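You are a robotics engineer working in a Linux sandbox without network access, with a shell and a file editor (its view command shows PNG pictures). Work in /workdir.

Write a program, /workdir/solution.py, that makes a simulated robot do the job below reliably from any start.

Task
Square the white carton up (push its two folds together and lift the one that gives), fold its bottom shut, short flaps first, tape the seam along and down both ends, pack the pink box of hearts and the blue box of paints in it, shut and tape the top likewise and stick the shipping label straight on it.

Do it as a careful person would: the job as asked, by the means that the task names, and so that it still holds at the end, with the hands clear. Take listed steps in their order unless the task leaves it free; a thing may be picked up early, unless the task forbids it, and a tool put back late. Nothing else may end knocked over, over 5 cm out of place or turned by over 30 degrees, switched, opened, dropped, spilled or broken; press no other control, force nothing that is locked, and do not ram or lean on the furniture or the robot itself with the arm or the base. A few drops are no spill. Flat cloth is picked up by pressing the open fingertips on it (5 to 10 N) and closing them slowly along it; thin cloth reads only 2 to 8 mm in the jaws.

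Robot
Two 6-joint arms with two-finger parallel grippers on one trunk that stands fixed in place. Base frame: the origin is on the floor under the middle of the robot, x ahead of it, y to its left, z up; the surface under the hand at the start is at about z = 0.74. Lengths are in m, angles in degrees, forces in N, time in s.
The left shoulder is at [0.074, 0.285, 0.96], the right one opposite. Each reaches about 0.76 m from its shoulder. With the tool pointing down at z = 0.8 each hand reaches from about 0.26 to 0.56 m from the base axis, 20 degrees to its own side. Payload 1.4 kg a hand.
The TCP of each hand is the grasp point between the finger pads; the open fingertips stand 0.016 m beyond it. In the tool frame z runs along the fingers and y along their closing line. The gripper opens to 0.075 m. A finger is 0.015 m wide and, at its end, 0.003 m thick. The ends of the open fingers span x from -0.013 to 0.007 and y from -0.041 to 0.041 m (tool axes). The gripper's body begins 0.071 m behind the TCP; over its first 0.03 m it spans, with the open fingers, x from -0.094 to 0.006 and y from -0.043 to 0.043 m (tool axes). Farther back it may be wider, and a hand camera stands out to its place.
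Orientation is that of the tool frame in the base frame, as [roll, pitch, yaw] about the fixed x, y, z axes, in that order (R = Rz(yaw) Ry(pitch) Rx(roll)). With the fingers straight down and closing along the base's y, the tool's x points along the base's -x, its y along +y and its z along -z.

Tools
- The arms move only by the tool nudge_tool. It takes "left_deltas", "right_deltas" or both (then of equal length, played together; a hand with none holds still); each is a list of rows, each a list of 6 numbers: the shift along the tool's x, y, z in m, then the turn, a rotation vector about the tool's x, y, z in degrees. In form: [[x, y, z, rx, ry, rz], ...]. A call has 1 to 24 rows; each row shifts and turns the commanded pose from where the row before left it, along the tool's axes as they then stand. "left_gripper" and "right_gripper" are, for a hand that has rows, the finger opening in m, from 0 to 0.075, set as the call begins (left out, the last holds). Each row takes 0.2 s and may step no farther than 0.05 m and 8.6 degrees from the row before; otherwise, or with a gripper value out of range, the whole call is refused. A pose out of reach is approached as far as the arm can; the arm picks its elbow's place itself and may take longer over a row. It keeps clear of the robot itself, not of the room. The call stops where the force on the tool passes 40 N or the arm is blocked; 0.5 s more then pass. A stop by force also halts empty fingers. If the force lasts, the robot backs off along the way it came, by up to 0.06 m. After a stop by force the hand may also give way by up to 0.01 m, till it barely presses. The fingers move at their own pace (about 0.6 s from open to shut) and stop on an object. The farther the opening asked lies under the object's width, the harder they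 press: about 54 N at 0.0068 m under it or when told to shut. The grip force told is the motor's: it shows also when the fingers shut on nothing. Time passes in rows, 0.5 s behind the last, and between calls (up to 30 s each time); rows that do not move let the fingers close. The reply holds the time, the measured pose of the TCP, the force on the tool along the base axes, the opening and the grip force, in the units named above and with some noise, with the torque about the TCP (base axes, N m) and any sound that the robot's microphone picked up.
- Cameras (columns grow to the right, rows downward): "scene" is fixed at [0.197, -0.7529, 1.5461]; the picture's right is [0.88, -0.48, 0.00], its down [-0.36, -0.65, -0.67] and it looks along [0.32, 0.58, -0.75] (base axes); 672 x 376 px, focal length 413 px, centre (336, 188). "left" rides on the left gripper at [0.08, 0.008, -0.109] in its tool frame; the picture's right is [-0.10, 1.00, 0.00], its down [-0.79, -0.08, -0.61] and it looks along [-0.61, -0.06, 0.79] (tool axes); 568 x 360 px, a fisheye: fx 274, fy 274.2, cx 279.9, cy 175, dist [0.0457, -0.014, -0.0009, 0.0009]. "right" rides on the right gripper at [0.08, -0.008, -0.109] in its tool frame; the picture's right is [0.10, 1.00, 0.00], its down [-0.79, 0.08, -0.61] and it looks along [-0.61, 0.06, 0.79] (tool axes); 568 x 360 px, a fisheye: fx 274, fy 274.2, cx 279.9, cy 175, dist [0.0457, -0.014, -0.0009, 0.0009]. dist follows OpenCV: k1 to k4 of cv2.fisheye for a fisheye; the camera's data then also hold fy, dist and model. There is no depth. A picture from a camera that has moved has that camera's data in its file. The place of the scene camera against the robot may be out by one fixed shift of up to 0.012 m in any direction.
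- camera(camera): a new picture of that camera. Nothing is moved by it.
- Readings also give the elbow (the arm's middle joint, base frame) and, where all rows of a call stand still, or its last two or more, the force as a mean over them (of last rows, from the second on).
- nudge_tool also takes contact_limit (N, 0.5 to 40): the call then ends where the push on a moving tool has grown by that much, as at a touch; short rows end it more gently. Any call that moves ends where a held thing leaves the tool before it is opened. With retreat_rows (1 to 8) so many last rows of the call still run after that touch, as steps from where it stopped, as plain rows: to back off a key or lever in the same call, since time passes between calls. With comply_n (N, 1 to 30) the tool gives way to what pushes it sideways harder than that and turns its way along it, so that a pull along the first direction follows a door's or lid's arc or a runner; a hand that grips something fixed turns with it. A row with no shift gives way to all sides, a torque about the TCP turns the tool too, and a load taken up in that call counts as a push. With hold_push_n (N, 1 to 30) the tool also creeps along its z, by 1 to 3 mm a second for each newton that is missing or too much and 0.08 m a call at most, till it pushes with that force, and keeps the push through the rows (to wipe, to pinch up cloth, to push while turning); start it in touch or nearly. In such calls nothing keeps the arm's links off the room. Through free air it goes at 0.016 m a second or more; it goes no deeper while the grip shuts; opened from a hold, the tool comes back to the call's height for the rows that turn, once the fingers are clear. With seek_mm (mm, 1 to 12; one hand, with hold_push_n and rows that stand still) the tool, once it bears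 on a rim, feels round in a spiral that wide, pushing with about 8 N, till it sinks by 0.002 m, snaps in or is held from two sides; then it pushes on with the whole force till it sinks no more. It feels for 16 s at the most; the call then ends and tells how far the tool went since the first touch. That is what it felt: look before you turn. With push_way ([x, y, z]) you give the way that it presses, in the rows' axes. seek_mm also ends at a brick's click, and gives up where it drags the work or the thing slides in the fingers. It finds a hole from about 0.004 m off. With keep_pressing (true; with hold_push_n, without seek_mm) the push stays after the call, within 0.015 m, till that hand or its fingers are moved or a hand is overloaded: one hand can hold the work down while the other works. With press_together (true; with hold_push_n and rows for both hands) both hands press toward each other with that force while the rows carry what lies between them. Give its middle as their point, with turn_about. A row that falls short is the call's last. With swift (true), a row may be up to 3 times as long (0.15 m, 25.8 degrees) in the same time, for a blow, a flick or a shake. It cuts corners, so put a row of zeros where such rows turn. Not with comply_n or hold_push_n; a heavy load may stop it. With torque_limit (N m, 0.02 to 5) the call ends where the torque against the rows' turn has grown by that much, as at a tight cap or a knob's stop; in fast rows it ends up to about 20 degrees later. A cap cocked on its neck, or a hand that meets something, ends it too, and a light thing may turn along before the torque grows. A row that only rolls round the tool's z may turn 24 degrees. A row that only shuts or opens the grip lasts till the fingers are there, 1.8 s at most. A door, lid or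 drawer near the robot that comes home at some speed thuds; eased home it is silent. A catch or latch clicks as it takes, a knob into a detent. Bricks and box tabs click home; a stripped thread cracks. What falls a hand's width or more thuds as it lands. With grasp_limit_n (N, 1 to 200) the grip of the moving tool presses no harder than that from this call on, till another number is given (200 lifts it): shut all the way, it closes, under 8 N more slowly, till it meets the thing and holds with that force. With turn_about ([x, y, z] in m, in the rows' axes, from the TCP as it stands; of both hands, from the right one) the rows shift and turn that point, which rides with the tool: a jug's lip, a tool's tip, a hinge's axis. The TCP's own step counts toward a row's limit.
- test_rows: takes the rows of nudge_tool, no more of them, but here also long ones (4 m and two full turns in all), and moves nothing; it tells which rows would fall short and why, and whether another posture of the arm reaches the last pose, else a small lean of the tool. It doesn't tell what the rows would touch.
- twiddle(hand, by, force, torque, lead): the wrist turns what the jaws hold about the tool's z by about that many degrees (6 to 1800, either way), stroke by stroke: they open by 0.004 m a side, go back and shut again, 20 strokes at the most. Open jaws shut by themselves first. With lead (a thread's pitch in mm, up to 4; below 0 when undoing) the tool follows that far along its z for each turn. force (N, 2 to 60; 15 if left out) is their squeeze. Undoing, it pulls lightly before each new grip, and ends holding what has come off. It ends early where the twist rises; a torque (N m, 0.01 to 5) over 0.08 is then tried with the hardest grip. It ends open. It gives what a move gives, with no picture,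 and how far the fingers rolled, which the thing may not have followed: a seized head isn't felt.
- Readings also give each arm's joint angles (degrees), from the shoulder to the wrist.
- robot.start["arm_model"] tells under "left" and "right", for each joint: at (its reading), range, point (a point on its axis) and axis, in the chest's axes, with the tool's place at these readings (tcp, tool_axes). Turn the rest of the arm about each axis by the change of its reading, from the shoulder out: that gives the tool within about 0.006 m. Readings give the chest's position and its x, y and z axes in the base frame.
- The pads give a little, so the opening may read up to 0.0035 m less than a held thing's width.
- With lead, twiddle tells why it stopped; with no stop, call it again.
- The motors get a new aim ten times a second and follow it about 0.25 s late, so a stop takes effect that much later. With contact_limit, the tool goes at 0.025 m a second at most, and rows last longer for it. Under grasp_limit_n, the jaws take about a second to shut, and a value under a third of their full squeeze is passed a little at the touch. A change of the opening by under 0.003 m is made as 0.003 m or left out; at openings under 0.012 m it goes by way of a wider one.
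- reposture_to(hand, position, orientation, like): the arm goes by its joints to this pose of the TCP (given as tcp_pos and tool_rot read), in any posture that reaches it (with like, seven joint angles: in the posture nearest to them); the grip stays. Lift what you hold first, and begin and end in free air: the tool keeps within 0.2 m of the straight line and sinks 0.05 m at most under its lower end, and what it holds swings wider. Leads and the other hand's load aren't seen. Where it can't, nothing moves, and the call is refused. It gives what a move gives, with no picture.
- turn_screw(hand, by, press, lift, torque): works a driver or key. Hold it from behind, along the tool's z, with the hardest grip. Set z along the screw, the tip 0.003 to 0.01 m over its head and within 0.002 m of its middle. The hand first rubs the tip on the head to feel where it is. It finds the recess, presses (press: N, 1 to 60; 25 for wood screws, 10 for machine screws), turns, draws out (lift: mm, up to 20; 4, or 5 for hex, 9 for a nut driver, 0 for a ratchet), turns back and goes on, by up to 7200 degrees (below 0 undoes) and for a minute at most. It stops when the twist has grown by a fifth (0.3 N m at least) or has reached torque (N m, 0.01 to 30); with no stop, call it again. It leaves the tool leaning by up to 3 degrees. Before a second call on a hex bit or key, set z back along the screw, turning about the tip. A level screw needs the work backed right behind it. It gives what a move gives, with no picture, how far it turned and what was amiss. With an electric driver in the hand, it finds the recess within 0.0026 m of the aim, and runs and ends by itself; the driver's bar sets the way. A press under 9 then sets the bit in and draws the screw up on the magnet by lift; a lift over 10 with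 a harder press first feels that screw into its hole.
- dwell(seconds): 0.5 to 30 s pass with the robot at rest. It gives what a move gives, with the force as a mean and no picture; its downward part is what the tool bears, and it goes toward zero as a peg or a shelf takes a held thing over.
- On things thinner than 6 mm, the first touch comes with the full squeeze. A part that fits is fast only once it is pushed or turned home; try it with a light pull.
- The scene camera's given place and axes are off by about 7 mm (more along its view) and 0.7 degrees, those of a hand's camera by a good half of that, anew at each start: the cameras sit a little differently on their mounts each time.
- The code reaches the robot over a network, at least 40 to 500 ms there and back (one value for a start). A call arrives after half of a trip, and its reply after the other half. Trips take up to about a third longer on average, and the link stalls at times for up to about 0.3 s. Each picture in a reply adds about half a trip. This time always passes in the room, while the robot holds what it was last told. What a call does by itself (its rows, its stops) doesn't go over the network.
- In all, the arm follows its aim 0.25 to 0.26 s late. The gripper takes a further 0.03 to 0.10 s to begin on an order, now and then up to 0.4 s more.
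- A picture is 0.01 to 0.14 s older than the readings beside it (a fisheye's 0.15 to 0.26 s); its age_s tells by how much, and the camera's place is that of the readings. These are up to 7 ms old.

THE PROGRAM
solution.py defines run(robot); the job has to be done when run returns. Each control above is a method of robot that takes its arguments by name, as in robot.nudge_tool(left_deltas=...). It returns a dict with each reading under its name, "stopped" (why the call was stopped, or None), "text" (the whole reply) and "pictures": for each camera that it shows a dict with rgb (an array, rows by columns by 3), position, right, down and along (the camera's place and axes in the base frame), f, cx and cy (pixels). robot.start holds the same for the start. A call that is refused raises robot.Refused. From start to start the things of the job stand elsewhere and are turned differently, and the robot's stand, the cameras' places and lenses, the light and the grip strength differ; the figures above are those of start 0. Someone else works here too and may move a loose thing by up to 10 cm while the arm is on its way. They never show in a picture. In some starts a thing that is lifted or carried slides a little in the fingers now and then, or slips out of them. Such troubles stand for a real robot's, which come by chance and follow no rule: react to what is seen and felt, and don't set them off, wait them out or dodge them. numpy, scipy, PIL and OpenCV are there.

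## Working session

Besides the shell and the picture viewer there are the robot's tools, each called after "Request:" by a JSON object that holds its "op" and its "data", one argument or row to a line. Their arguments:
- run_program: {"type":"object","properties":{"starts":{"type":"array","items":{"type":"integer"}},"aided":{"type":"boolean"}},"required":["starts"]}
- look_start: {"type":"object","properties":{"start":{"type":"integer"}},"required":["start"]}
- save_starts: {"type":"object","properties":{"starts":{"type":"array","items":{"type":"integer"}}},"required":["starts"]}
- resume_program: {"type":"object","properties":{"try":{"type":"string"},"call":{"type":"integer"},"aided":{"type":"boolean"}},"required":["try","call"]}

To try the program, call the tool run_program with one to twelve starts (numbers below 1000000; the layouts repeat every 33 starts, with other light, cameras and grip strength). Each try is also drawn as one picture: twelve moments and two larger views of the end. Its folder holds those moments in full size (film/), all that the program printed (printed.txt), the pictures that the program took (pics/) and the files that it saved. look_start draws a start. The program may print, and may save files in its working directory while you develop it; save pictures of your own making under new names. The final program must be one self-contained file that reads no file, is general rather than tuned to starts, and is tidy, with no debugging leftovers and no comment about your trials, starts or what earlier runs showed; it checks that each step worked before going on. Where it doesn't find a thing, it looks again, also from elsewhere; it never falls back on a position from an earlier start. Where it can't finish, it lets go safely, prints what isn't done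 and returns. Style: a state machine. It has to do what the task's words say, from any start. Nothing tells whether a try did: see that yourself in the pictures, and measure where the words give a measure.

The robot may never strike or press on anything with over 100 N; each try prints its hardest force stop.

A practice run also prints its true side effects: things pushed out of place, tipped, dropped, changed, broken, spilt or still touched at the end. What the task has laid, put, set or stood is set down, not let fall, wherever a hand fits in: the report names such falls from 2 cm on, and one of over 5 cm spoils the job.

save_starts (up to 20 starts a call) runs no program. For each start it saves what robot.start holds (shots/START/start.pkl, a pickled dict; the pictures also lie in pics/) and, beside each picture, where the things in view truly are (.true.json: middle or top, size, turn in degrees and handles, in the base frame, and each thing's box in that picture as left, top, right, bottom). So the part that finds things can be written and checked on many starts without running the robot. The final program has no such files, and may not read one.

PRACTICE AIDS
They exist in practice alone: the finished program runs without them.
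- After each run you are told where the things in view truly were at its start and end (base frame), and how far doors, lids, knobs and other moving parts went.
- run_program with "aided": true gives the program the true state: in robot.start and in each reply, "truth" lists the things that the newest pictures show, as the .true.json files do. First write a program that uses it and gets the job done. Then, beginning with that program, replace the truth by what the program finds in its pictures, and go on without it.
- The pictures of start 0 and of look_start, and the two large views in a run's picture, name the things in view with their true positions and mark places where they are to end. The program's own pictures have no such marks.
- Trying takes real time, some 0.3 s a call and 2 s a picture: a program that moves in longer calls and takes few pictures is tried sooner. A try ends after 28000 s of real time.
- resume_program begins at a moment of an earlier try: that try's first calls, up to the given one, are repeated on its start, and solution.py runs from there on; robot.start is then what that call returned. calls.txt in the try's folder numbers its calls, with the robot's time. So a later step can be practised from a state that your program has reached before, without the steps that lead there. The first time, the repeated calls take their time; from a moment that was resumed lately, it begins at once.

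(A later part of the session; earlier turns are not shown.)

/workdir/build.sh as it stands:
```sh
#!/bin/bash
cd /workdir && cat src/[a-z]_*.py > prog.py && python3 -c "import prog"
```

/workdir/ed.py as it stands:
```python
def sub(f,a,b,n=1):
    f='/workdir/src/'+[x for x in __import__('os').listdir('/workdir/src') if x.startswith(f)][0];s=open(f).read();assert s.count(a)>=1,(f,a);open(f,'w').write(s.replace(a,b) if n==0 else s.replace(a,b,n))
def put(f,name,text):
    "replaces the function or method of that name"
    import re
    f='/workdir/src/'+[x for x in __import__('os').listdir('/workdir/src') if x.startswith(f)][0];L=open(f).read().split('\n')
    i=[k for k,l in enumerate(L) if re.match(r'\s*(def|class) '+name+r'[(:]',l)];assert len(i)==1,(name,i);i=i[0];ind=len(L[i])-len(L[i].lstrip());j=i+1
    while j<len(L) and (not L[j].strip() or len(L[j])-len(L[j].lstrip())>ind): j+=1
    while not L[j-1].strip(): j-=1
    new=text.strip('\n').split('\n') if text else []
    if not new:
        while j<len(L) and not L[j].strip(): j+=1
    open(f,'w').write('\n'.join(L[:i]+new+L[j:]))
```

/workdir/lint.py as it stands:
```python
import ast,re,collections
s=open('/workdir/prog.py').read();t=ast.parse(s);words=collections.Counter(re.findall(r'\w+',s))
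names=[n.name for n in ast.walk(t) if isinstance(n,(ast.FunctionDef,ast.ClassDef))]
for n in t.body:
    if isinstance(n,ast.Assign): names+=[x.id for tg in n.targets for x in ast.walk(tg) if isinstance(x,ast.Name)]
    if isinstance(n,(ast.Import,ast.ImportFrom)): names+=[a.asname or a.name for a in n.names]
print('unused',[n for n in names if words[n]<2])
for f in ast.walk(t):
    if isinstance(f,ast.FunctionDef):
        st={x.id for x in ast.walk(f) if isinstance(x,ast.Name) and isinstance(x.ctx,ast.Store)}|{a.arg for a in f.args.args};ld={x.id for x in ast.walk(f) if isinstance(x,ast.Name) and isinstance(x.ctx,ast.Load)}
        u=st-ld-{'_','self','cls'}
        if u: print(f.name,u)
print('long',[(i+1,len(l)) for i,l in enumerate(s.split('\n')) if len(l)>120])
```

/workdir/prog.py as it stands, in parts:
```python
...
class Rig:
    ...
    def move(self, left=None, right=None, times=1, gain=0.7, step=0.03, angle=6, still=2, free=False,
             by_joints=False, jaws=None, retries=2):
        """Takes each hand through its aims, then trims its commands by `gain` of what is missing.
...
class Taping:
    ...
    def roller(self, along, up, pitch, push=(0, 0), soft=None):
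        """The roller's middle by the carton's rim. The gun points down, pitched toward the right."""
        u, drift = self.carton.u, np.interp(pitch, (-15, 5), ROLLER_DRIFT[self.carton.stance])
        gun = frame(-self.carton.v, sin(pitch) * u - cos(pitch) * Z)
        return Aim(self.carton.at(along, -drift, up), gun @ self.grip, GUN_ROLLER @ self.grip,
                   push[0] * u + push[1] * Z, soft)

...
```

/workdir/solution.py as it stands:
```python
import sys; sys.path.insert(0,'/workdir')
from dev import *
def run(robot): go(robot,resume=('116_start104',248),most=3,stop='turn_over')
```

Request:
{"op": "resume_program", "data": {
  "try": "116_start104",
  "call": 248,
  "aided": true
}}

```text
start 104: the program ran to its end; ended at 653 s after 64 calls; force stops 0; side effects: none; picture: runs/120_start104/film.png
truly, at the start (base frame, m): white carton middle [0.321, -0.072, 0.742], turned -63.0 degrees; pink box of hearts middle [0.363, 0.114, 0.76], turned 124.0 degrees; white carton inside top [0.281, -0.093, 0.813], turned -63.0 degrees; blue box of paints middle [0.402, 0.269, 0.757], turned -107.0 degrees; shipping label middle [0.514, 0.173, 0.815], turned -85.0 degrees; white carton left wall middle [0.307, -0.046, 0.748], turned to 2.0 degrees (shut 90.0, open 0.0); white carton left bottom flap middle [0.234, -0.084, 0.748], turned to 0.0 degrees (shut 90.0, open 0.0); white carton front bottom flap middle [0.244, -0.112, 0.742], turned to 0.0 degrees (shut 90.0, open 0.0); white carton left top flap middle [0.38, -0.008, 0.748], turned to 0.0 degrees (shut 90.0, open 0.0); white carton front top flap middle [0.397, -0.033, 0.742], turned to 0.0 degrees (shut 90.0, open 0.0); white carton back wall middle [0.385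, -0.197, 0.751], turned to 178.0 degrees (shut 90.0, open 0.0); white carton back bottom flap middle [0.309, -0.236, 0.751], turned to 0.0 degrees (shut 90.0, open 0.0); white carton back top flap middle [0.462, -0.157, 0.751], turned to 0.0 degrees (shut 90.0, open 0.0); white carton right wall middle [0.399, -0.223, 0.744], turned to 2.0 degrees (shut 90.0, open 0.0); white carton right bottom flap middle [0.326, -0.261, 0.744], turned to -0.0 degrees (shut 90.0, open 0.0); label feeder middle [0.547, 0.175, 0.777], turned -85.0 degrees
truly, at the end (base frame, m): white carton middle [0.385, -0.058, 0.861], turned -84.0 degrees; pink box of hearts middle [0.392, 0.343, 0.76], turned 37.0 degrees; white carton inside top [0.456, -0.051, 0.906], turned -84.0 degrees; blue box of paints middle [0.28, 0.337, 0.757], turned -144.0 degrees; shipping label middle [0.514, 0.173, 0.815], turned -85.0 degrees; white carton right bottom flap middle [0.463, -0.117, 0.908], turned to 89.9 degrees (shut 90.0, open 0.0); label feeder middle [0.547, 0.175, 0.777], turned -85.0 degrees; white carton right wall middle [0.466, -0.153, 0.861], turned to 89.6 degrees (shut 90.0, open 0.0); white carton left wall middle [0.446, 0.05, 0.861], turned to 89.6 degrees (shut 90.0, open 0.0); white carton left bottom flap middle [0.449, 0.014, 0.908], turned to 89.9 degrees (shut 90.0, open 0.0); white carton front bottom flap middle [0.42, -0.055, 0.912], turned to 90.3 degrees (shut 90.0, open 0.0); white carton left top flap middle [0.446, 0.049, 0.779], turned to 1.0 degrees (shut 90.0, open 0.0); white carton back bottom flap middle [0.492, -0.048, 0.912], turned to 90.1 degrees (shut 90.0, open 0.0); white carton right top flap middle [0.466, -0.153, 0.779], turned to 0.0 degrees (shut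 90.0, open 0.0); red tape gun middle [0.324, -0.481, 0.769], turned 65.0 degrees; white carton back wall middle [0.528, -0.045, 0.861], turned to 90.4 degrees (shut 90.0, open 0.0)
truly, parts that move: white carton left wall turns from 90 (shut) to 0 (open) degrees: 2 at the start, 2 to 89.7 on the way, 89.6 at the end; white carton left bottom flap turns from 90 (shut) to 0 (open) degrees: 0 at the start, 0 to 90 on the way, 89.9 at the end; white carton front bottom flap turns from 90 (shut) to 0 (open) degrees: 0 at the start, 0 to 90.3 on the way, 90.3 at the end; white carton left top flap turns from 90 (shut) to 0 (open) degrees: 0 at the start, 0 to 1.1 on the way, 1 at the end; white carton front top flap turns from 90 (shut) to 0 (open) degrees: 0 at the start, -0.1 to 0.7 on the way, 0.7 at the end; white carton back wall turns from 90 (shut) to 0 (open) degrees: 178 at the start, 90.3 to 178 on the way, 90.4 at the end; white carton back bottom flap turns from 90 (shut) to 0 (open) degrees: 0 at the start, 0 to 90.3 on the way, 90.1 at the end; white carton back top flap turns from 90 (shut) to 0 (open) degrees: 0 at the start, 0 to 1.9 on the way, 0.8 at the end
Tape at the bottom, on the right wall, the seam and the left wall: [0.064 0.199 0.058] m
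```

```bash
cd /workdir; W=170 ./lg 248 275 120_start104 | grep -v "fit "; sed -n 2653p prog.py
```

```text
== #248 0s tape
#250 up_right_wall:2642 r e[3 2 8] 1d F[1 0 -1] R5 g22 L46/7 H[46 -16 5][-46 2 13] BW=90 Bb=90 Fb=90 Lb=90 Bt=2 |389 -54 861 y-82 t90
#251 roll:2616 r e[3 0 0] 0d F[-3 -2 3] R2 g22 H[46 -14 5][-47 3 14] BW=90 Bb=90 Fb=90 Lb=90 Bt=2 |389 -54 861 y-82 t90
#252 roll:2616 r e[4 0 8] 1d F[-1 0 0] R7 g22 H[46 -15 5][-47 3 14] BW=90 Bb=90 Fb=90 Lb=90 Bt=2 |389 -54 861 y-82 t90
#253 roll:2616 r e[0 0 0] 0d F[-1 -1 1] R7 g22 L51/5 H[47 -14 4][-46 3 14] BW=90 Bb=90 Fb=90 Lb=90 Bt=2 |389 -54 861 y-82 t90
#254 roll:2616 r e[-4 -3 -6] 1d F[3 7 -3] R11 g22 L66/7 H[47 -15 4][-46 2 13] BW=90 Bb=90 Fb=90 Lb=90 Bt=2 |389 -54 861 y-82 t90 >> ['heard: rip']
#255 roll:2616 r e[-2 -3 -4] 1d F[1 6 -1] R9 g22 L66/8 H[47 -15 4][-47 2 14] BW=90 Bb=90 Fb=90 Lb=90 Bt=2 |389 -54 861 y-82 t90 >> ['heard: rip']
#256 roll:2616 r e[-2 -3 -3] 0d F[1 6 -2] R10 g22 L68/8 H[47 -15 4][-46 2 13] BW=90 Bb=90 Fb=90 Lb=90 Bt=2 |389 -54 861 y-82 t90 >> ['heard: rip']
#257 roll:2616 r e[-1 0 -2] 0d F[-1 1 0] R7 g22 L60/5 H[46 -15 4][-46 3 12] BW=90 Bb=90 Fb=90 Lb=90 Bt=2 |389 -54 861 y-82 t90
#258 roll:2616 r e[5 5 13] 2d F[0 0 0] R6 g22 L59/5 H[47 -12 3][-47 5 13] BW=90 Bb=90 Fb=90 Lb=90 Bt=2 |389 -54 861 y-82 t90
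#259 roll:2616 r e[-3 7 -4] 1d F[-3 -1 2] R5 g22 L47/6 H[45 -14 4][-47 4 13] BW=90 Bb=90 Fb=90 Lb=90 Bt=2 |389 -54 861 y-82 t90
#260 roll:2616 r e[-2 -4 -5] 1d F[0 0 -8] R6 g22 L54/5 H[49 -15 3][-45 2 12] BW=90 Bb=90 Fb=90 Lb=90 Bt=2 |389 -54 861 y-82 t90 >> ['heard: rip']
#261 roll:2616 r e[3 4 -4] 1d F[-3 0 -8] R8 g22 L68/9 H[50 -16 2][-43 1 12] BW=90 Bb=90 Fb=90 Lb=90 Bt=2 |389 -54 861 y-82 t90 >> ['heard: rip']
#262 along_seam:2658 l e[0 1 -4] 1d F[0 0 0] R3 g44 BW=90 Bb=90 Fb=90 Lb=90 Bt=2 |389 -54 861 y-82 t90
#264 along_seam:2659 l e[0 0 -2] 0d F[-1 0 1] R3 g0 BW=90 Bb=90 Fb=90 Lb=90 Bt=2 |389 -54 861 y-82 t90
#265 roll:2616 r e[0 4 -4] 1d F[-2 0 -9] R6 g22 L63/9 H[50 -16 2][-44 1 13] BW=90 Bb=90 Fb=90 Lb=90 |388 -54 861 y-82 t90 >> ['heard: rip']
#266 roll:2616 r e[1 -2 -3] 0d F[-1 1 -10] R6 g22 L54/7 H[49 -17 2][-43 0 13] BW=90 Bb=90 Fb=90 Lb=90 |388 -54 861 y-82 t90 >> ['heard: rip']
#267 roll:2616 r e[-1 1 -1] 0d F[0 1 -10] R7 g22 L42/4 H[49 -16 2][-44 0 12] BW=90 Bb=90 Fb=90 Lb=90 |388 -54 861 y-82 t90 >> ['heard: rip,rip']
#268 roll:2616 r e[0 -1 0] 1d F[0 1 -10] R7 g22 H[49 -16 2][-44 -1 12] BW=90 Bb=90 Fb=90 Lb=90 |388 -54 861 y-82 t90 >> ['heard: rip']
#269 roll:2616 r e[0 0 3] 1d F[0 0 -7] R6 g22 H[50 -17 1][-43 -1 11] BW=90 Bb=90 Fb=90 Lb=90 |388 -54 861 y-82 t90 >> ['heard: rip']
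#270 roll:2616 r e[-1 2 4] 0d F[0 0 -6] R6 g22 H[50 -16 1][-43 -1 12] BW=90 Bb=90 Fb=90 Lb=90 |388 -54 861 y-82 t90 >> ['heard: rip']
#272 down_left_wall:2665 l e[-2 1 -3] 0d F[0 0 0] R1 g0 BW=90 Bb=90 Fb=90 Lb=90 |388 -54 861 y-82 t90
#273 down_left_wall:2666 l e[0 1 0] 0d F[0 0 0] R1 g0 BW=90 Bb=90 Fb=90 Lb=90 |388 -54 861 y-82 t90
#274 down_left_wall:2667 l e[-1 3 1] 1d F[1 -1 -6] R12 g0 L42/3 G43/46/35/39 BW=90 Bb=90 Fb=90 Lb=90 |388 -54 861 y-82 t90
#275 down_left_wall:2668 l e[2 1 1] 0d F[0 1 -13] R12 g0 L81/9 G42/46/29/33 BW=90 Bb=90 Fb=90 Lb=90 |388 -54 861 y-82 t90
        self.rig.move(right=[self.roller(along + back, up + lift, -15) for back, lift in ((-0.02, 0.015), (0.06, 0.02))],
```

```bash
cd /workdir; ./rs 116_start121 303 "most=2,stop='peel_label'"
```

```text
(no output)
```

Request:
{"op": "resume_program", "data": {
  "try": "116_start121",
  "call": 303,
  "aided": true
}}

```text
start 121: the program ran to its end; ended at 1410 s after 337 calls; force stops 0; side effects: none; picture: runs/121_start121/film.png
truly, at the start (base frame, m): white carton middle [0.319, -0.073, 0.742], turned -73.0 degrees; pink box of hearts middle [0.316, 0.127, 0.76], turned 25.0 degrees; white carton inside top [0.276, -0.086, 0.813], turned -73.0 degrees; blue box of paints middle [0.473, 0.169, 0.757], turned -120.0 degrees; shipping label middle [0.603, 0.083, 0.815], turned -78.0 degrees; white carton back wall middle [0.36, -0.207, 0.751], turned to 178.0 degrees (shut 90.0, open 0.0); white carton right wall middle [0.369, -0.236, 0.744], turned to 2.0 degrees (shut 90.0, open 0.0); white carton back top flap middle [0.443, -0.181, 0.751], turned to 0.0 degrees (shut 90.0, open 0.0); white carton back bottom flap middle [0.278, -0.232, 0.751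], turned to 0.0 degrees (shut 90.0, open 0.0); white carton right bottom flap middle [0.29, -0.26, 0.744], turned to -0.0 degrees (shut 90.0, open 0.0); white carton left wall middle [0.31, -0.044, 0.748], turned to 2.0 degrees (shut 90.0, open 0.0); white carton front top flap middle [0.401, -0.048, 0.742], turned to 0.0 degrees (shut 90.0, open 0.0); white carton front bottom flap middle [0.236, -0.098, 0.742], turned to 0.0 degrees (shut 90.0, open 0.0); white carton left top flap middle [0.389, -0.02, 0.748], turned to 0.0 degrees (shut 90.0, open 0.0); white carton left bottom flap middle [0.231, -0.069, 0.748], turned to 0.0 degrees (shut 90.0, open 0.0); red tape gun middle [0.418, -0.549, 0.769], turned 28.0 degrees
truly, at the end (base frame, m): white carton middle [0.533, -0.092, 0.792], turned -93.0 degrees; shipping label middle [0.603, 0.083, 0.815], turned -78.0 degrees; white carton right wall middle [0.456, -0.191, 0.792], turned to 89.0 degrees (shut 90.0, open 0.0); white carton right top flap middle [0.457, -0.155, 0.839], turned to 89.7 degrees (shut 90.0, open 0.0); white carton back top flap middle [0.425, -0.089, 0.843], turned to 90.0 degrees (shut 90.0, open 0.0); white carton front top flap middle [0.497, -0.09, 0.843], turned to 90.0 degrees (shut 90.0, open 0.0); white carton left top flap middle [0.465, -0.023, 0.839], turned to 89.7 degrees (shut 90.0, open 0.0); red tape gun middle [0.321, -0.475, 0.769], turned 63.0 degrees; white carton left wall middle [0.466, 0.012, 0.792], turned to 89.0 degrees (shut 90.0, open 0.0); white carton back wall middle [0.389, -0.087, 0.792], turned to 91.0 degrees (shut 90.0, open 0.0); label feeder middle [0.635, 0.089, 0.777], turned -78.0 degrees; carton leaflet middle [0.737, -0.321, 0.873], turned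 -90.0 degrees
truly, parts that move: white carton back wall turns from 90 (shut) to 0 (open) degrees: 178 at the start, 91 to 178 on the way, 91 at the end; white carton right wall turns from 90 (shut) to 0 (open) degrees: 2 at the start, 2 to 89 on the way, 89 at the end; white carton back top flap turns from 90 (shut) to 0 (open) degrees: 0 at the start, 0 to 90.3 on the way, 90 at the end; white carton back bottom flap turns from 90 (shut) to 0 (open) degrees: 0 at the start, 0 to 90.3 on the way, 90 at the end; white carton right bottom flap turns from 90 (shut) to 0 (open) degrees: -0 at the start, -0 to 90 on the way, 89.7 at the end; white carton left wall turns from 90 (shut) to 0 (open) degrees: 2 at the start, 2 to 89 on the way, 89 at the end; white carton front top flap turns from 90 (shut) to 0 (open) degrees: 0 at the start, 0 to 90.3 on the way, 90 at the end; white carton front bottom flap turns from 90 (shut) to 0 (open) degrees: 0 at the start, 0 to 90.3 on the way, 90 at the end
Tape at the bottom, on the right wall, the seam and the left wall: [0.042 0.199 0.059] m
pack: the pink box slipped out of the hand
pack: the blue box slipped out of the hand
Tape at the top, on the right wall, the seam and the left wall: [0.08  0.199 0.08 ] m
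```

```bash
cd /workdir; cat > /tmp/e.py <<'E'
import sys; sys.path.insert(0,'/workdir')
from ed import *
sub('j',"""        self.rig.move(right=[self.roller(along + back, up + lift, -15) for back, lift in ((-0.02, 0.015), (0.06, 0.02))],
                      free=True, step=0.015)""","""        way = [self.roller(along + back, up + lift, -15) for back, lift in ((-0.02, 0.015), (0.06, 0.02))]
        self.rig.move(right=way, free=True, step=0.015)""")
E
python3 /tmp/e.py; ./build.sh; python3 lint.py; grep -n "climb\|up_right_wall\|SETBACK\|^==" runs/121_start121/log.txt | cut -c1-200 | head -70; cp prog.py solution.py; cp prog.py keep/v122.py
```

```text
unused []
long []
1:== #303 0s tape
2:#305 632s lay/up_right_wall:2642 r e[-3 -1 -2] 1d F[2 1 -1] R3 g22 L51/8 H[48 -13 2][-45 3 11] BW=91 Bb=87 Fb=88 Lb=90 Rb=90 |379 -66 861 y-89 t90 >> ['stopped in row 24 (right hand): the arm was bl
3:#306 637s up_right_wall/climb_at_once:2637 r e[-4 -1 -4] 1d F[3 1 -1] R1 g22 L41/8 H[48 -14 2][-46 3 12] BW=91 Bb=88 Fb=88 Lb=90 Rb=90 |379 -66 861 y-89 t90 >> ['heard: rip, rip', 'stopped in row 22
4:#307 640s up_right_wall/roll:2616 r e[2 -4 -2] 1d F[-1 0 -7] R4 g22 H[52 -16 1][-41 1 12] BW=91 Bb=90 Fb=90 Lb=90 Rb=90 |379 -66 861 y-89 t90
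5:#308 643s up_right_wall/roll:2616 r e[1 2 -2] 1d F[3 2 -11] R5 g22 L57/8 H[52 -16 1][-41 1 12] BW=91 Bb=90 Fb=90 Lb=90 Rb=90 |379 -66 861 y-89 t90 >> ['heard: rip']
49:== #353 750s check_tape
56:== #360 770s turn_over
78:== #376 799s turn_over
100:== #397 860s pack
113:!! SETBACK Slipped the pink box slipped out of the hand [('pack', 3014), ('pack', 1960), ('travel', 706), ('move', 567), ('after_stop', 586)]
114:== #407 888s recover
189:== #427 924s pack
224:== #452 981s pack
237:!! SETBACK Slipped the blue box slipped out of the hand [('pack', 3014), ('pack', 1960), ('travel', 706), ('move', 567), ('after_stop', 586)]
238:== #464 1016s recover
273:== #482 1040s pack
295:== #501 1084s pack
301:== #505 1089s close_carton
302:== #505 1089s place_carton
321:== #522 1136s close_carton
322:== #522 1136s fold_short_flaps
346:== #544 1174s close_carton
347:== #544 1174s fold_long_flaps
366:== #561 1209s close_carton
367:== #561 1209s press_long_flaps
380:== #572 1232s close_carton
382:== #572 1232s take_gun
403:== #591 1274s tape
404:#593 1286s lay/up_right_wall:2642 r e[-11 0 -12] 3d F[0 0 2] R3 g22 L57/10 H[48 -15 10][-45 3 5] BW=91 Bt=88 Ft=89 Lt=90 Rt=90 |537 -67 792 y-87 t90 >> ['stopped in row 9 (right hand): the arm was
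405:#594 1292s up_right_wall/climb_at_once:2637 r e[-4 3 -5] 1d F[-2 -1 2] R2 g22 L40/7 H[47 -14 11][-46 4 6] BW=91 Bt=90 Ft=90 Lt=90 Rt=90 |537 -67 792 y-87 t90 >> ['heard: rip, rip', 'stopped in row
406:#595 1295s up_right_wall/roll:2616 r e[1 -5 -1] 1d F[3 2 -10] R1 g22 H[53 -16 8][-40 2 5] BW=91 Bt=90 Ft=90 Lt=90 Rt=90 |537 -67 792 y-87 t90 >> ['heard: rip']
407:#596 1297s up_right_wall/roll:2616 r e[2 5 -1] 1d F[0 1 -10] R5 g22 L54/8 H[53 -17 8][-41 0 6] BW=91 Bt=90 Ft=90 Lt=90 Rt=90 |537 -67 792 y-87 t90 >> ['heard: rip']
445:== #634 1393s check_tape
452:== #640 1409s peel_label
```

Request:
{"op": "run_program", "data": {
  "starts": [107,108,109,110,111,124,125,126,128,129,130,131]
}}

```text
start 107: the program ran to its end; ended at 1248 s after 611 calls; force stops 0; side effects: none; picture: runs/122_start107/film.png
truly, at the start (base frame, m): white carton middle [0.48, -0.112, 0.742], turned -86.0 degrees; pink box of hearts middle [0.478, 0.11, 0.76], turned -106.0 degrees; white carton inside top [0.436, -0.115, 0.813], turned -86.0 degrees; blue box of paints middle [0.486, 0.293, 0.757], turned -135.0 degrees; shipping label middle [0.637, 0.17, 0.815], turned -90.0 degrees; white carton left bottom flap middle [0.396, -0.088, 0.748], turned to 0.0 degrees (shut 90.0, open 0.0); white carton front bottom flap middle [0.394, -0.118, 0.742], turned to 0.0 degrees (shut 90.0, open 0.0); white carton left wall middle [0.478, -0.081, 0.748], turned to 2.0 degrees (shut 90.0, open 0.0); white carton back bottom flap middle [0.404, -0.257, 0.751], turned to 0.0 degrees (shut 90.0, open 0.0); white carton right bottom flap middle [0.41, -0.287, 0.744], turned to -0.0 degrees (shut 90.0, open 0.0); white carton back wall middle [0.49, -0.251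, 0.751], turned to 178.0 degrees (shut 90.0, open 0.0); white carton left top flap middle [0.56, -0.075, 0.748], turned to 0.0 degrees (shut 90.0, open 0.0); white carton front top flap middle [0.566, -0.105, 0.742], turned to 0.0 degrees (shut 90.0, open 0.0); white carton right wall middle [0.493, -0.281, 0.744], turned to 2.0 degrees (shut 90.0, open 0.0); white carton back top flap middle [0.577, -0.245, 0.751], turned to 0.0 degrees (shut 90.0, open 0.0); white carton right top flap middle [0.575, -0.275, 0.744], turned to -0.0 degrees (shut 90.0, open 0.0)
truly, at the end (base frame, m): shipping label middle [0.404, -0.069, 0.845], turned -177.0 degrees; white carton right top flap middle [0.439, -0.137, 0.839], turned to 89.7 degrees (shut 90.0, open 0.0); white carton right wall middle [0.441, -0.172, 0.792], turned to 89.8 degrees (shut 90.0, open 0.0); red tape gun middle [0.507, -0.456, 0.769], turned 9.0 degrees; white carton back top flap middle [0.399, -0.073, 0.843], turned to 90.0 degrees (shut 90.0, open 0.0); white carton back wall middle [0.363, -0.075, 0.792], turned to 90.2 degrees (shut 90.0, open 0.0); white carton front top flap middle [0.471, -0.068, 0.843], turned to 90.0 degrees (shut 90.0, open 0.0); label feeder middle [0.67, 0.17, 0.777], turned -90.0 degrees
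truly, parts that move: white carton left bottom flap turns from 90 (shut) to 0 (open) degrees: 0 at the start, 0 to 133.8 on the way, 89.7 at the end; white carton front bottom flap turns from 90 (shut) to 0 (open) degrees: 0 at the start, -1.9 to 90.3 on the way, 90 at the end; white carton left wall turns from 90 (shut) to 0 (open) degrees: 2 at the start, 2 to 135.1 on the way, 89.8 at the end; white carton back bottom flap turns from 90 (shut) to 0 (open) degrees: 0 at the start, -1.5 to 90.3 on the way, 90 at the end; white carton right bottom flap turns from 90 (shut) to 0 (open) degrees: -0 at the start, -0 to 125.7 on the way, 89.7 at the end; white carton back wall turns from 90 (shut) to 0 (open) degrees: 178 at the start, 45 to 178 on the way, 90.2 at the end; white carton left top flap turns from 90 (shut) to 0 (open) degrees: 0 at the start, -0.5 to 102.9 on the way, 89.7 at the end; white carton front top flap turns from 90 (shut) to 0 (open) degrees: 0 at the start, -0.1 to 90.3 on the way, 90 at the end
Tape at the bottom, on the right wall, the seam and the left wall: [0.059 0.199 0.059] m
Tape at the top, on the right wall, the seam and the left wall: [0.08  0.199 0.08 ] m
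The label is turned by -1 degrees and lies 0.003 m from its goal.
The job is done.

start 108: the program ran to its end; ended at 1270 s after 631 calls; force stops 0; side effects: none; picture: runs/122_start108/film.png
truly, at the start (base frame, m): pink box of hearts middle [0.503, 0.27, 0.76], turned 41.0 degrees; white carton inside top [0.473, -0.012, 0.813], turned -112.0 degrees; blue box of paints middle [0.37, 0.251, 0.757], turned -12.0 degrees; shipping label middle [0.655, 0.244, 0.815], turned -65.0 degrees; white carton back bottom flap middle [0.381, -0.126, 0.751], turned to 0.0 degrees (shut 90.0, open 0.0); white carton right bottom flap middle [0.374, -0.155, 0.744], turned to -0.0 degrees (shut 90.0, open 0.0); white carton left bottom flap middle [0.449, 0.03, 0.748], turned to 0.0 degrees (shut 90.0, open 0.0); white carton front bottom flap middle [0.434, 0.004, 0.742], turned to 0.0 degrees (shut 90.0, open 0.0); white carton back wall middle [0.461, -0.158, 0.751], turned to 178.0 degrees (shut 90.0, open 0.0); white carton right wall middle [0.45, -0.187, 0.744], turned to 2.0 degrees (shut 90.0, open 0.0); white carton left wall middle [0.526, -0.001, 0.748], turned to 2.0 degrees (shut 90.0, open 0.0); white carton back top flap middle [0.541, -0.191, 0.751], turned to 0.0 degrees (shut 90.0, open 0.0); white carton right top flap middle [0.526, -0.217, 0.744], turned to -0.0 degrees (shut 90.0, open 0.0); white carton front top flap middle [0.594, -0.061, 0.742], turned to 0.0 degrees (shut 90.0, open 0.0); label feeder middle [0.685, 0.258, 0.777], turned -65.0 degrees; white carton left top flap middle [0.602, -0.032, 0.748], turned to 0.0 degrees (shut 90.0, open 0.0)
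truly, at the end (base frame, m): shipping label middle [0.418, -0.084, 0.845], turned -176.0 degrees; white carton right top flap middle [0.448, -0.149, 0.839], turned to 89.8 degrees (shut 90.0, open 0.0); white carton right wall middle [0.45, -0.185, 0.792], turned to 89.6 degrees (shut 90.0, open 0.0); white carton back top flap middle [0.407, -0.086, 0.843], turned to 90.1 degrees (shut 90.0, open 0.0); red tape gun middle [0.517, -0.442, 0.769], turned 7.0 degrees; white carton back wall middle [0.372, -0.088, 0.792], turned to 90.4 degrees (shut 90.0, open 0.0); white carton front top flap middle [0.479, -0.08, 0.843], turned to 90.1 degrees (shut 90.0, open 0.0); label feeder middle [0.684, 0.258, 0.777], turned -65.0 degrees
truly, parts that move: white carton back bottom flap turns from 90 (shut) to 0 (open) degrees: 0 at the start, -0.2 to 90.3 on the way, 90 at the end; white carton right bottom flap turns from 90 (shut) to 0 (open) degrees: -0 at the start, -0 to 121.3 on the way, 89.7 at the end; white carton left bottom flap turns from 90 (shut) to 0 (open) degrees: 0 at the start, 0 to 131.8 on the way, 89.7 at the end; white carton front bottom flap turns from 90 (shut) to 0 (open) degrees: 0 at the start, -0.2 to 90.3 on the way, 90 at the end; white carton back wall turns from 90 (shut) to 0 (open) degrees: 178 at the start, 45 to 178 on the way, 90.4 at the end; white carton right wall turns from 90 (shut) to 0 (open) degrees: 2 at the start, 2 to 92.2 on the way, 89.6 at the end; white carton left wall turns from 90 (shut) to 0 (open) degrees: 2 at the start, 2 to 135 on the way, 89.6 at the end; white carton back top flap turns from 90 (shut) to 0 (open) degrees: 0 at the start, -2.1 to 90.3 on the way, 90.1 at the end
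Tape at the bottom, on the right wall, the seam and the left wall: [0.061 0.199 0.058] m
Tape at the top, on the right wall, the seam and the left wall: [0.08  0.199 0.08 ] m
The label is turned by 0 degrees and lies 0.004 m from its goal.
The job is done.

start 109: the program ran to its end; ended at 1150 s after 604 calls; force stops 0; side effects: none; picture: runs/122_start109/film.png
truly, at the start (base frame, m): pink box of hearts middle [0.481, 0.165, 0.76], turned 110.0 degrees; white carton inside top [0.44, -0.052, 0.813], turned -108.0 degrees; blue box of paints middle [0.437, 0.323, 0.757], turned -134.0 degrees; shipping label middle [0.705, 0.195, 0.815], turned -57.0 degrees; white carton back bottom flap middle [0.358, -0.173, 0.751], turned to 0.0 degrees (shut 90.0, open 0.0); white carton front bottom flap middle [0.401, -0.039, 0.742], turned to 0.0 degrees (shut 90.0, open 0.0); white carton left bottom flap middle [0.413, -0.012, 0.748], turned to 0.0 degrees (shut 90.0, open 0.0); white carton right bottom flap middle [0.353, -0.202, 0.744], turned to -0.0 degrees (shut 90.0, open 0.0); white carton back wall middle [0.44, -0.199, 0.751], turned to 178.0 degrees (shut 90.0, open 0.0); white carton left wall middle [0.492, -0.037, 0.748], turned to 2.0 degrees (shut 90.0, open 0.0); white carton right wall middle [0.431, -0.228, 0.744], turned to 2.0 degrees (shut 90.0, open 0.0); white carton back top flap middle [0.523, -0.225, 0.751], turned to 0.0 degrees (shut 90.0, open 0.0); white carton left top flap middle [0.571, -0.062, 0.748], turned to 0.0 degrees (shut 90.0, open 0.0); white carton front top flap middle [0.565, -0.092, 0.742], turned to 0.0 degrees (shut 90.0, open 0.0); white carton right top flap middle [0.51, -0.253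, 0.744], turned to -0.0 degrees (shut 90.0, open 0.0); label feeder middle [0.733, 0.213, 0.777], turned -57.0 degrees
truly, at the end (base frame, m): shipping label middle [0.421, -0.086, 0.845], turned -176.0 degrees; white carton right top flap middle [0.461, -0.15, 0.839], turned to 89.9 degrees (shut 90.0, open 0.0); white carton right wall middle [0.462, -0.186, 0.792], turned to 89.8 degrees (shut 90.0, open 0.0); white carton back top flap middle [0.421, -0.086, 0.843], turned to 90.2 degrees (shut 90.0, open 0.0); white carton back wall middle [0.385, -0.088, 0.792], turned to 90.2 degrees (shut 90.0, open 0.0); red tape gun middle [0.56, -0.421, 0.769], turned -3.0 degrees; white carton front top flap middle [0.493, -0.082, 0.843], turned to 90.1 degrees (shut 90.0, open 0.0); label feeder middle [0.732, 0.213, 0.777], turned -57.0 degrees
truly, parts that move: white carton back bottom flap turns from 90 (shut) to 0 (open) degrees: 0 at the start, -1.5 to 90.3 on the way, 89.9 at the end; white carton front bottom flap turns from 90 (shut) to 0 (open) degrees: 0 at the start, -6.4 to 90.3 on the way, 90.1 at the end; white carton left bottom flap turns from 90 (shut) to 0 (open) degrees: 0 at the start, 0 to 109.2 on the way, 89.7 at the end; white carton right bottom flap turns from 90 (shut) to 0 (open) degrees: -0 at the start, -0 to 126.1 on the way, 89.7 at the end; white carton back wall turns from 90 (shut) to 0 (open) degrees: 178 at the start, 45 to 178 on the way, 90.2 at the end; white carton left wall turns from 90 (shut) to 0 (open) degrees: 2 at the start, 2 to 135 on the way, 89.8 at the end; white carton right wall turns from 90 (shut) to 0 (open) degrees: 2 at the start, 2 to 135 on the way, 89.8 at the end; white carton back top flap turns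 from 90 (shut) to 0 (open) degrees: 0 at the start, -0.1 to 90.3 on the way, 90.2 at the end
Tape at the bottom, on the right wall, the seam and the left wall: [0.061 0.199 0.061] m
Tape at the top, on the right wall, the seam and the left wall: [0.08  0.199 0.08 ] m
The label is turned by 1 degrees and lies 0.007 m from its goal.
The job is done.

start 110: the program ran to its end; ended at 1232 s after 636 calls; force stops 0; side effects: none; picture: runs/122_start110/film.png
truly, at the start (base frame, m): white carton middle [0.353, -0.032, 0.742], turned -75.0 degrees; pink box of hearts middle [0.33, 0.167, 0.76], turned 158.0 degrees; white carton inside top [0.31, -0.044, 0.813], turned -75.0 degrees; blue box of paints middle [0.413, 0.393, 0.757], turned 32.0 degrees; shipping label middle [0.542, 0.226, 0.815], turned -62.0 degrees; white carton left bottom flap middle [0.266, -0.024, 0.748], turned to 0.0 degrees (shut 90.0, open 0.0); white carton front bottom flap middle [0.269, -0.054, 0.742], turned to 0.0 degrees (shut 90.0, open 0.0); white carton left wall middle [0.345, -0.003, 0.748], turned to 2.0 degrees (shut 90.0, open 0.0); white carton back bottom flap middle [0.305, -0.19, 0.751], turned to 0.0 degrees (shut 90.0, open 0.0); white carton back wall middle [0.389, -0.168, 0.751], turned to 178.0 degrees (shut 90.0, open 0.0); white carton left top flap middle [0.425, 0.018, 0.748], turned to 0.0 degrees (shut 90.0, open 0.0); white carton front top flap middle [0.436, -0.01, 0.742], turned to 0.0 degrees (shut 90.0, open 0.0); white carton right wall middle [0.396, -0.197, 0.744], turned to 2.0 degrees (shut 90.0, open 0.0); white carton back top flap middle [0.472, -0.146, 0.751], turned to 0.0 degrees (shut 90.0, open 0.0); label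 feeder middle [0.571, 0.241, 0.777], turned -62.0 degrees; red tape gun middle [0.515, -0.354, 0.769], turned 21.0 degrees
truly, at the end (base frame, m): white carton middle [0.514, -0.069, 0.792], turned -85.0 degrees; shipping label middle [0.412, -0.077, 0.845], turned -175.0 degrees; white carton right top flap middle [0.448, -0.141, 0.839], turned to 89.7 degrees (shut 90.0, open 0.0); white carton right wall middle [0.451, -0.177, 0.792], turned to 89.9 degrees (shut 90.0, open 0.0); red tape gun middle [0.515, -0.357, 0.769], turned 20.0 degrees; white carton back top flap middle [0.407, -0.078, 0.843], turned to 90.0 degrees (shut 90.0, open 0.0); label feeder middle [0.571, 0.241, 0.777], turned -62.0 degrees; white carton back wall middle [0.371, -0.081, 0.792], turned to 90.1 degrees (shut 90.0, open 0.0); white carton front top flap middle [0.479, -0.072, 0.843], turned to 90.0 degrees (shut 90.0, open 0.0)
truly, parts that move: white carton left bottom flap turns from 90 (shut) to 0 (open) degrees: 0 at the start, 0 to 126.2 on the way, 89.7 at the end; white carton front bottom flap turns from 90 (shut) to 0 (open) degrees: 0 at the start, 0 to 90.3 on the way, 90 at the end; white carton left wall turns from 90 (shut) to 0 (open) degrees: 2 at the start, 2 to 135.1 on the way, 89.9 at the end; white carton back bottom flap turns from 90 (shut) to 0 (open) degrees: 0 at the start, 0 to 90.3 on the way, 89.9 at the end; white carton back wall turns from 90 (shut) to 0 (open) degrees: 178 at the start, 45 to 178 on the way, 90.1 at the end; white carton left top flap turns from 90 (shut) to 0 (open) degrees: 0 at the start, -0.9 to 102.7 on the way, 89.7 at the end; white carton front top flap turns from 90 (shut) to 0 (open) degrees: 0 at the start, -2.6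 to 90.3 on the way, 90 at the end; white carton right wall turns from 90 (shut) to 0 (open) degrees: 2 at the start, 2 to 135.1 on the way, 89.9 at the end
Tape at the bottom, on the right wall, the seam and the left wall: [0.061 0.199 0.058] m
pack: the blue box slipped out of the hand
recover: OpenCV(4.12.0) /io/opencv/modules/imgproc/src/imgwarp.cpp:1703: error: (-215:Assertion failed) !_map1.empty() in function 'remap'

Tape at the top, on the right wall, the seam and the left wall: [0.08  0.199 0.08 ] m
The label is turned by 2 degrees and lies 0.003 m from its goal.
The job is done.

start 111: the program ran to its end; ended at 1372 s after 662 calls; force stops 0; side effects: none; picture: runs/122_start111/film.png
truly, at the start (base frame, m): white carton middle [0.441, -0.147, 0.742], turned -89.0 degrees; pink box of hearts middle [0.426, 0.098, 0.76], turned 147.0 degrees; white carton inside top [0.396, -0.148, 0.813], turned -89.0 degrees; blue box of paints middle [0.35, 0.244, 0.757], turned -14.0 degrees; shipping label middle [0.584, 0.172, 0.815], turned -76.0 degrees; white carton left bottom flap middle [0.358, -0.118, 0.748], turned to 0.0 degrees (shut 90.0, open 0.0); white carton front bottom flap middle [0.354, -0.148, 0.742], turned to 0.0 degrees (shut 90.0, open 0.0); white carton back bottom flap middle [0.357, -0.288, 0.751], turned to 0.0 degrees (shut 90.0, open 0.0); white carton left wall middle [0.44, -0.117, 0.748], turned to 2.0 degrees (shut 90.0, open 0.0); white carton back wall middle [0.443, -0.287, 0.751], turned to 178.0 degrees (shut 90.0, open 0.0); white carton left top flap middle [0.522, -0.115, 0.748], turned to 0.0 degrees (shut 90.0, open 0.0); white carton front top flap middle [0.527, -0.145, 0.742],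 turned to 0.0 degrees (shut 90.0, open 0.0); white carton back top flap middle [0.529, -0.285, 0.751], turned to 0.0 degrees (shut 90.0, open 0.0)
truly, at the end (base frame, m): white carton middle [0.505, -0.075, 0.792], turned -85.0 degrees; shipping label middle [0.405, -0.081, 0.845], turned -174.0 degrees; white carton right top flap middle [0.439, -0.148, 0.839], turned to 89.8 degrees (shut 90.0, open 0.0); white carton right wall middle [0.443, -0.184, 0.792], turned to 89.8 degrees (shut 90.0, open 0.0); white carton back top flap middle [0.397, -0.086, 0.843], turned to 90.1 degrees (shut 90.0, open 0.0); red tape gun middle [0.494, -0.488, 0.769], turned 14.0 degrees; white carton back wall middle [0.362, -0.089, 0.792], turned to 90.2 degrees (shut 90.0, open 0.0); white carton front top flap middle [0.469, -0.079, 0.843], turned to 90.1 degrees (shut 90.0, open 0.0); white carton left top flap middle [0.427, -0.016, 0.839], turned to 89.8 degrees (shut 90.0, open 0.0); label feeder middle [0.616, 0.18, 0.777], turned -76.0 degrees; white carton left wall middle [0.423, 0.019, 0.792], turned to 89.8 degrees (shut 90.0, open 0.0); carton leaflet middle [0.727, -0.141, 0.873], turned -74.0 degrees
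truly, parts that move: white carton left bottom flap turns from 90 (shut) to 0 (open) degrees: 0 at the start, 0 to 118.9 on the way, 89.7 at the end; white carton front bottom flap turns from 90 (shut) to 0 (open) degrees: 0 at the start, -0.2 to 90.3 on the way, 90 at the end; white carton back bottom flap turns from 90 (shut) to 0 (open) degrees: 0 at the start, -0.6 to 90.3 on the way, 90 at the end; white carton left wall turns from 90 (shut) to 0 (open) degrees: 2 at the start, 2 to 135.1 on the way, 89.8 at the end; white carton back wall turns from 90 (shut) to 0 (open) degrees: 178 at the start, 45 to 178 on the way, 90.2 at the end; white carton left top flap turns from 90 (shut) to 0 (open) degrees: 0 at the start, -0.1 to 102.8 on the way, 89.8 at the end; white carton front top flap turns from 90 (shut) to 0 (open) degrees: 0 at the start, -1.6 to 90.3 on the way, 90.1 at the end; white carton back top flap turns from 90 (shut) to 0 (open) degrees: 0 at the start, -0.4 to 90.3 on the way, 90.1 at the end
stand_up: the carton is not as expected
Tape at the bottom, on the right wall, the seam and the left wall: [0.061 0.199 0.059] m
Tape at the top, on the right wall, the seam and the left wall: [0.08  0.199 0.08 ] m
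The label is turned by 0 degrees and lies 0.003 m from its goal.
The job is done.

start 124: the program ran to its end; ended at 1481 s after 684 calls; force stops 0; side effects: none; picture: runs/122_start124/film.png
truly, at the start (base frame, m): pink box of hearts middle [0.334, -0.01, 0.76], turned -48.0 degrees; white carton inside top [0.354, -0.189, 0.813], turned -119.0 degrees; blue box of paints middle [0.386, 0.13, 0.757], turned 165.0 degrees; shipping label middle [0.563, 0.115, 0.815], turned -90.0 degrees; white carton front bottom flap middle [0.318, -0.169, 0.742], turned to 0.0 degrees (shut 90.0, open 0.0); white carton left bottom flap middle [0.335, -0.144, 0.748], turned to 0.0 degrees (shut 90.0, open 0.0); white carton back bottom flap middle [0.25, -0.292, 0.751], turned to 0.0 degrees (shut 90.0, open 0.0); white carton left wall middle [0.408, -0.184, 0.748], turned to 2.0 degrees (shut 90.0, open 0.0); white carton back wall middle [0.326, -0.333, 0.751], turned to 178.0 degrees (shut 90.0, open 0.0); white carton right bottom flap middle [0.239, -0.32, 0.744], turned to -0.0 degrees (shut 90.0, open 0.0); white carton right wall middle [0.312, -0.36, 0.744], turned to 2.0 degrees (shut 90.0, open 0.0); white carton front top flap middle [0.469, -0.252, 0.742], turned to 0.0 degrees (shut 90.0, open 0.0); white carton left top flap middle [0.48, -0.224, 0.748], turned to 0.0 degrees (shut 90.0, open 0.0); white carton back top flap middle [0.402, -0.375, 0.751], turned to 0.0 degrees (shut 90.0, open 0.0); white carton right top flap middle [0.384, -0.399, 0.744], turned to -0.0 degrees (shut 90.0, open 0.0); red tape gun middle [0.429, -0.574, 0.769], turned 7.0 degrees
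truly, at the end (base frame, m): white carton middle [0.511, -0.079, 0.792], turned -85.0 degrees; shipping label middle [0.411, -0.085, 0.845], turned -175.0 degrees; white carton right top flap middle [0.445, -0.151, 0.839], turned to 89.8 degrees (shut 90.0, open 0.0); white carton right wall middle [0.448, -0.186, 0.792], turned to 89.6 degrees (shut 90.0, open 0.0); white carton back top flap middle [0.403, -0.088, 0.843], turned to 90.2 degrees (shut 90.0, open 0.0); white carton back wall middle [0.368, -0.091, 0.792], turned to 90.4 degrees (shut 90.0, open 0.0); red tape gun middle [0.431, -0.574, 0.769], turned 7.0 degrees; white carton front top flap middle [0.475, -0.082, 0.843], turned to 90.1 degrees (shut 90.0, open 0.0); white carton left top flap middle [0.434, -0.019, 0.839], turned to 89.8 degrees (shut 90.0, open 0.0); white carton left wall middle [0.431, 0.017, 0.792], turned to 89.6 degrees (shut 90.0, open 0.0); label feeder middle [0.596, 0.115, 0.777], turned -90.0 degrees
truly, parts that move: white carton front bottom flap turns from 90 (shut) to 0 (open) degrees: 0 at the start, -4.2 to 90.3 on the way, 90 at the end; white carton left bottom flap turns from 90 (shut) to 0 (open) degrees: 0 at the start, 0 to 112.1 on the way, 89.7 at the end; white carton back bottom flap turns from 90 (shut) to 0 (open) degrees: 0 at the start, -1.5 to 90.3 on the way, 90 at the end; white carton left wall turns from 90 (shut) to 0 (open) degrees: 2 at the start, 2 to 135 on the way, 89.6 at the end; white carton back wall turns from 90 (shut) to 0 (open) degrees: 178 at the start, 45 to 178 on the way, 90.4 at the end; white carton right bottom flap turns from 90 (shut) to 0 (open) degrees: -0 at the start, -0 to 123 on the way, 89.7 at the end; white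 carton right wall turns from 90 (shut) to 0 (open) degrees: 2 at the start, 2 to 135 on the way, 89.6 at the end; white carton front top flap turns from 90 (shut) to 0 (open) degrees: 0 at the start, -1.2 to 90.3 on the way, 90.1 at the end
fold_long_flaps: a long flap has not stayed folded
Tape at the bottom, on the right wall, the seam and the left wall: [0.061 0.199 0.058] m
Tape at the top, on the right wall, the seam and the left wall: [0.08  0.199 0.08 ] m
The label is turned by -1 degrees and lies 0.001 m from its goal.
The job is done.

start 125: the program ran to its end; ended at 1324 s after 650 calls; force stops 0; side effects: none; picture: runs/122_start125/film.png
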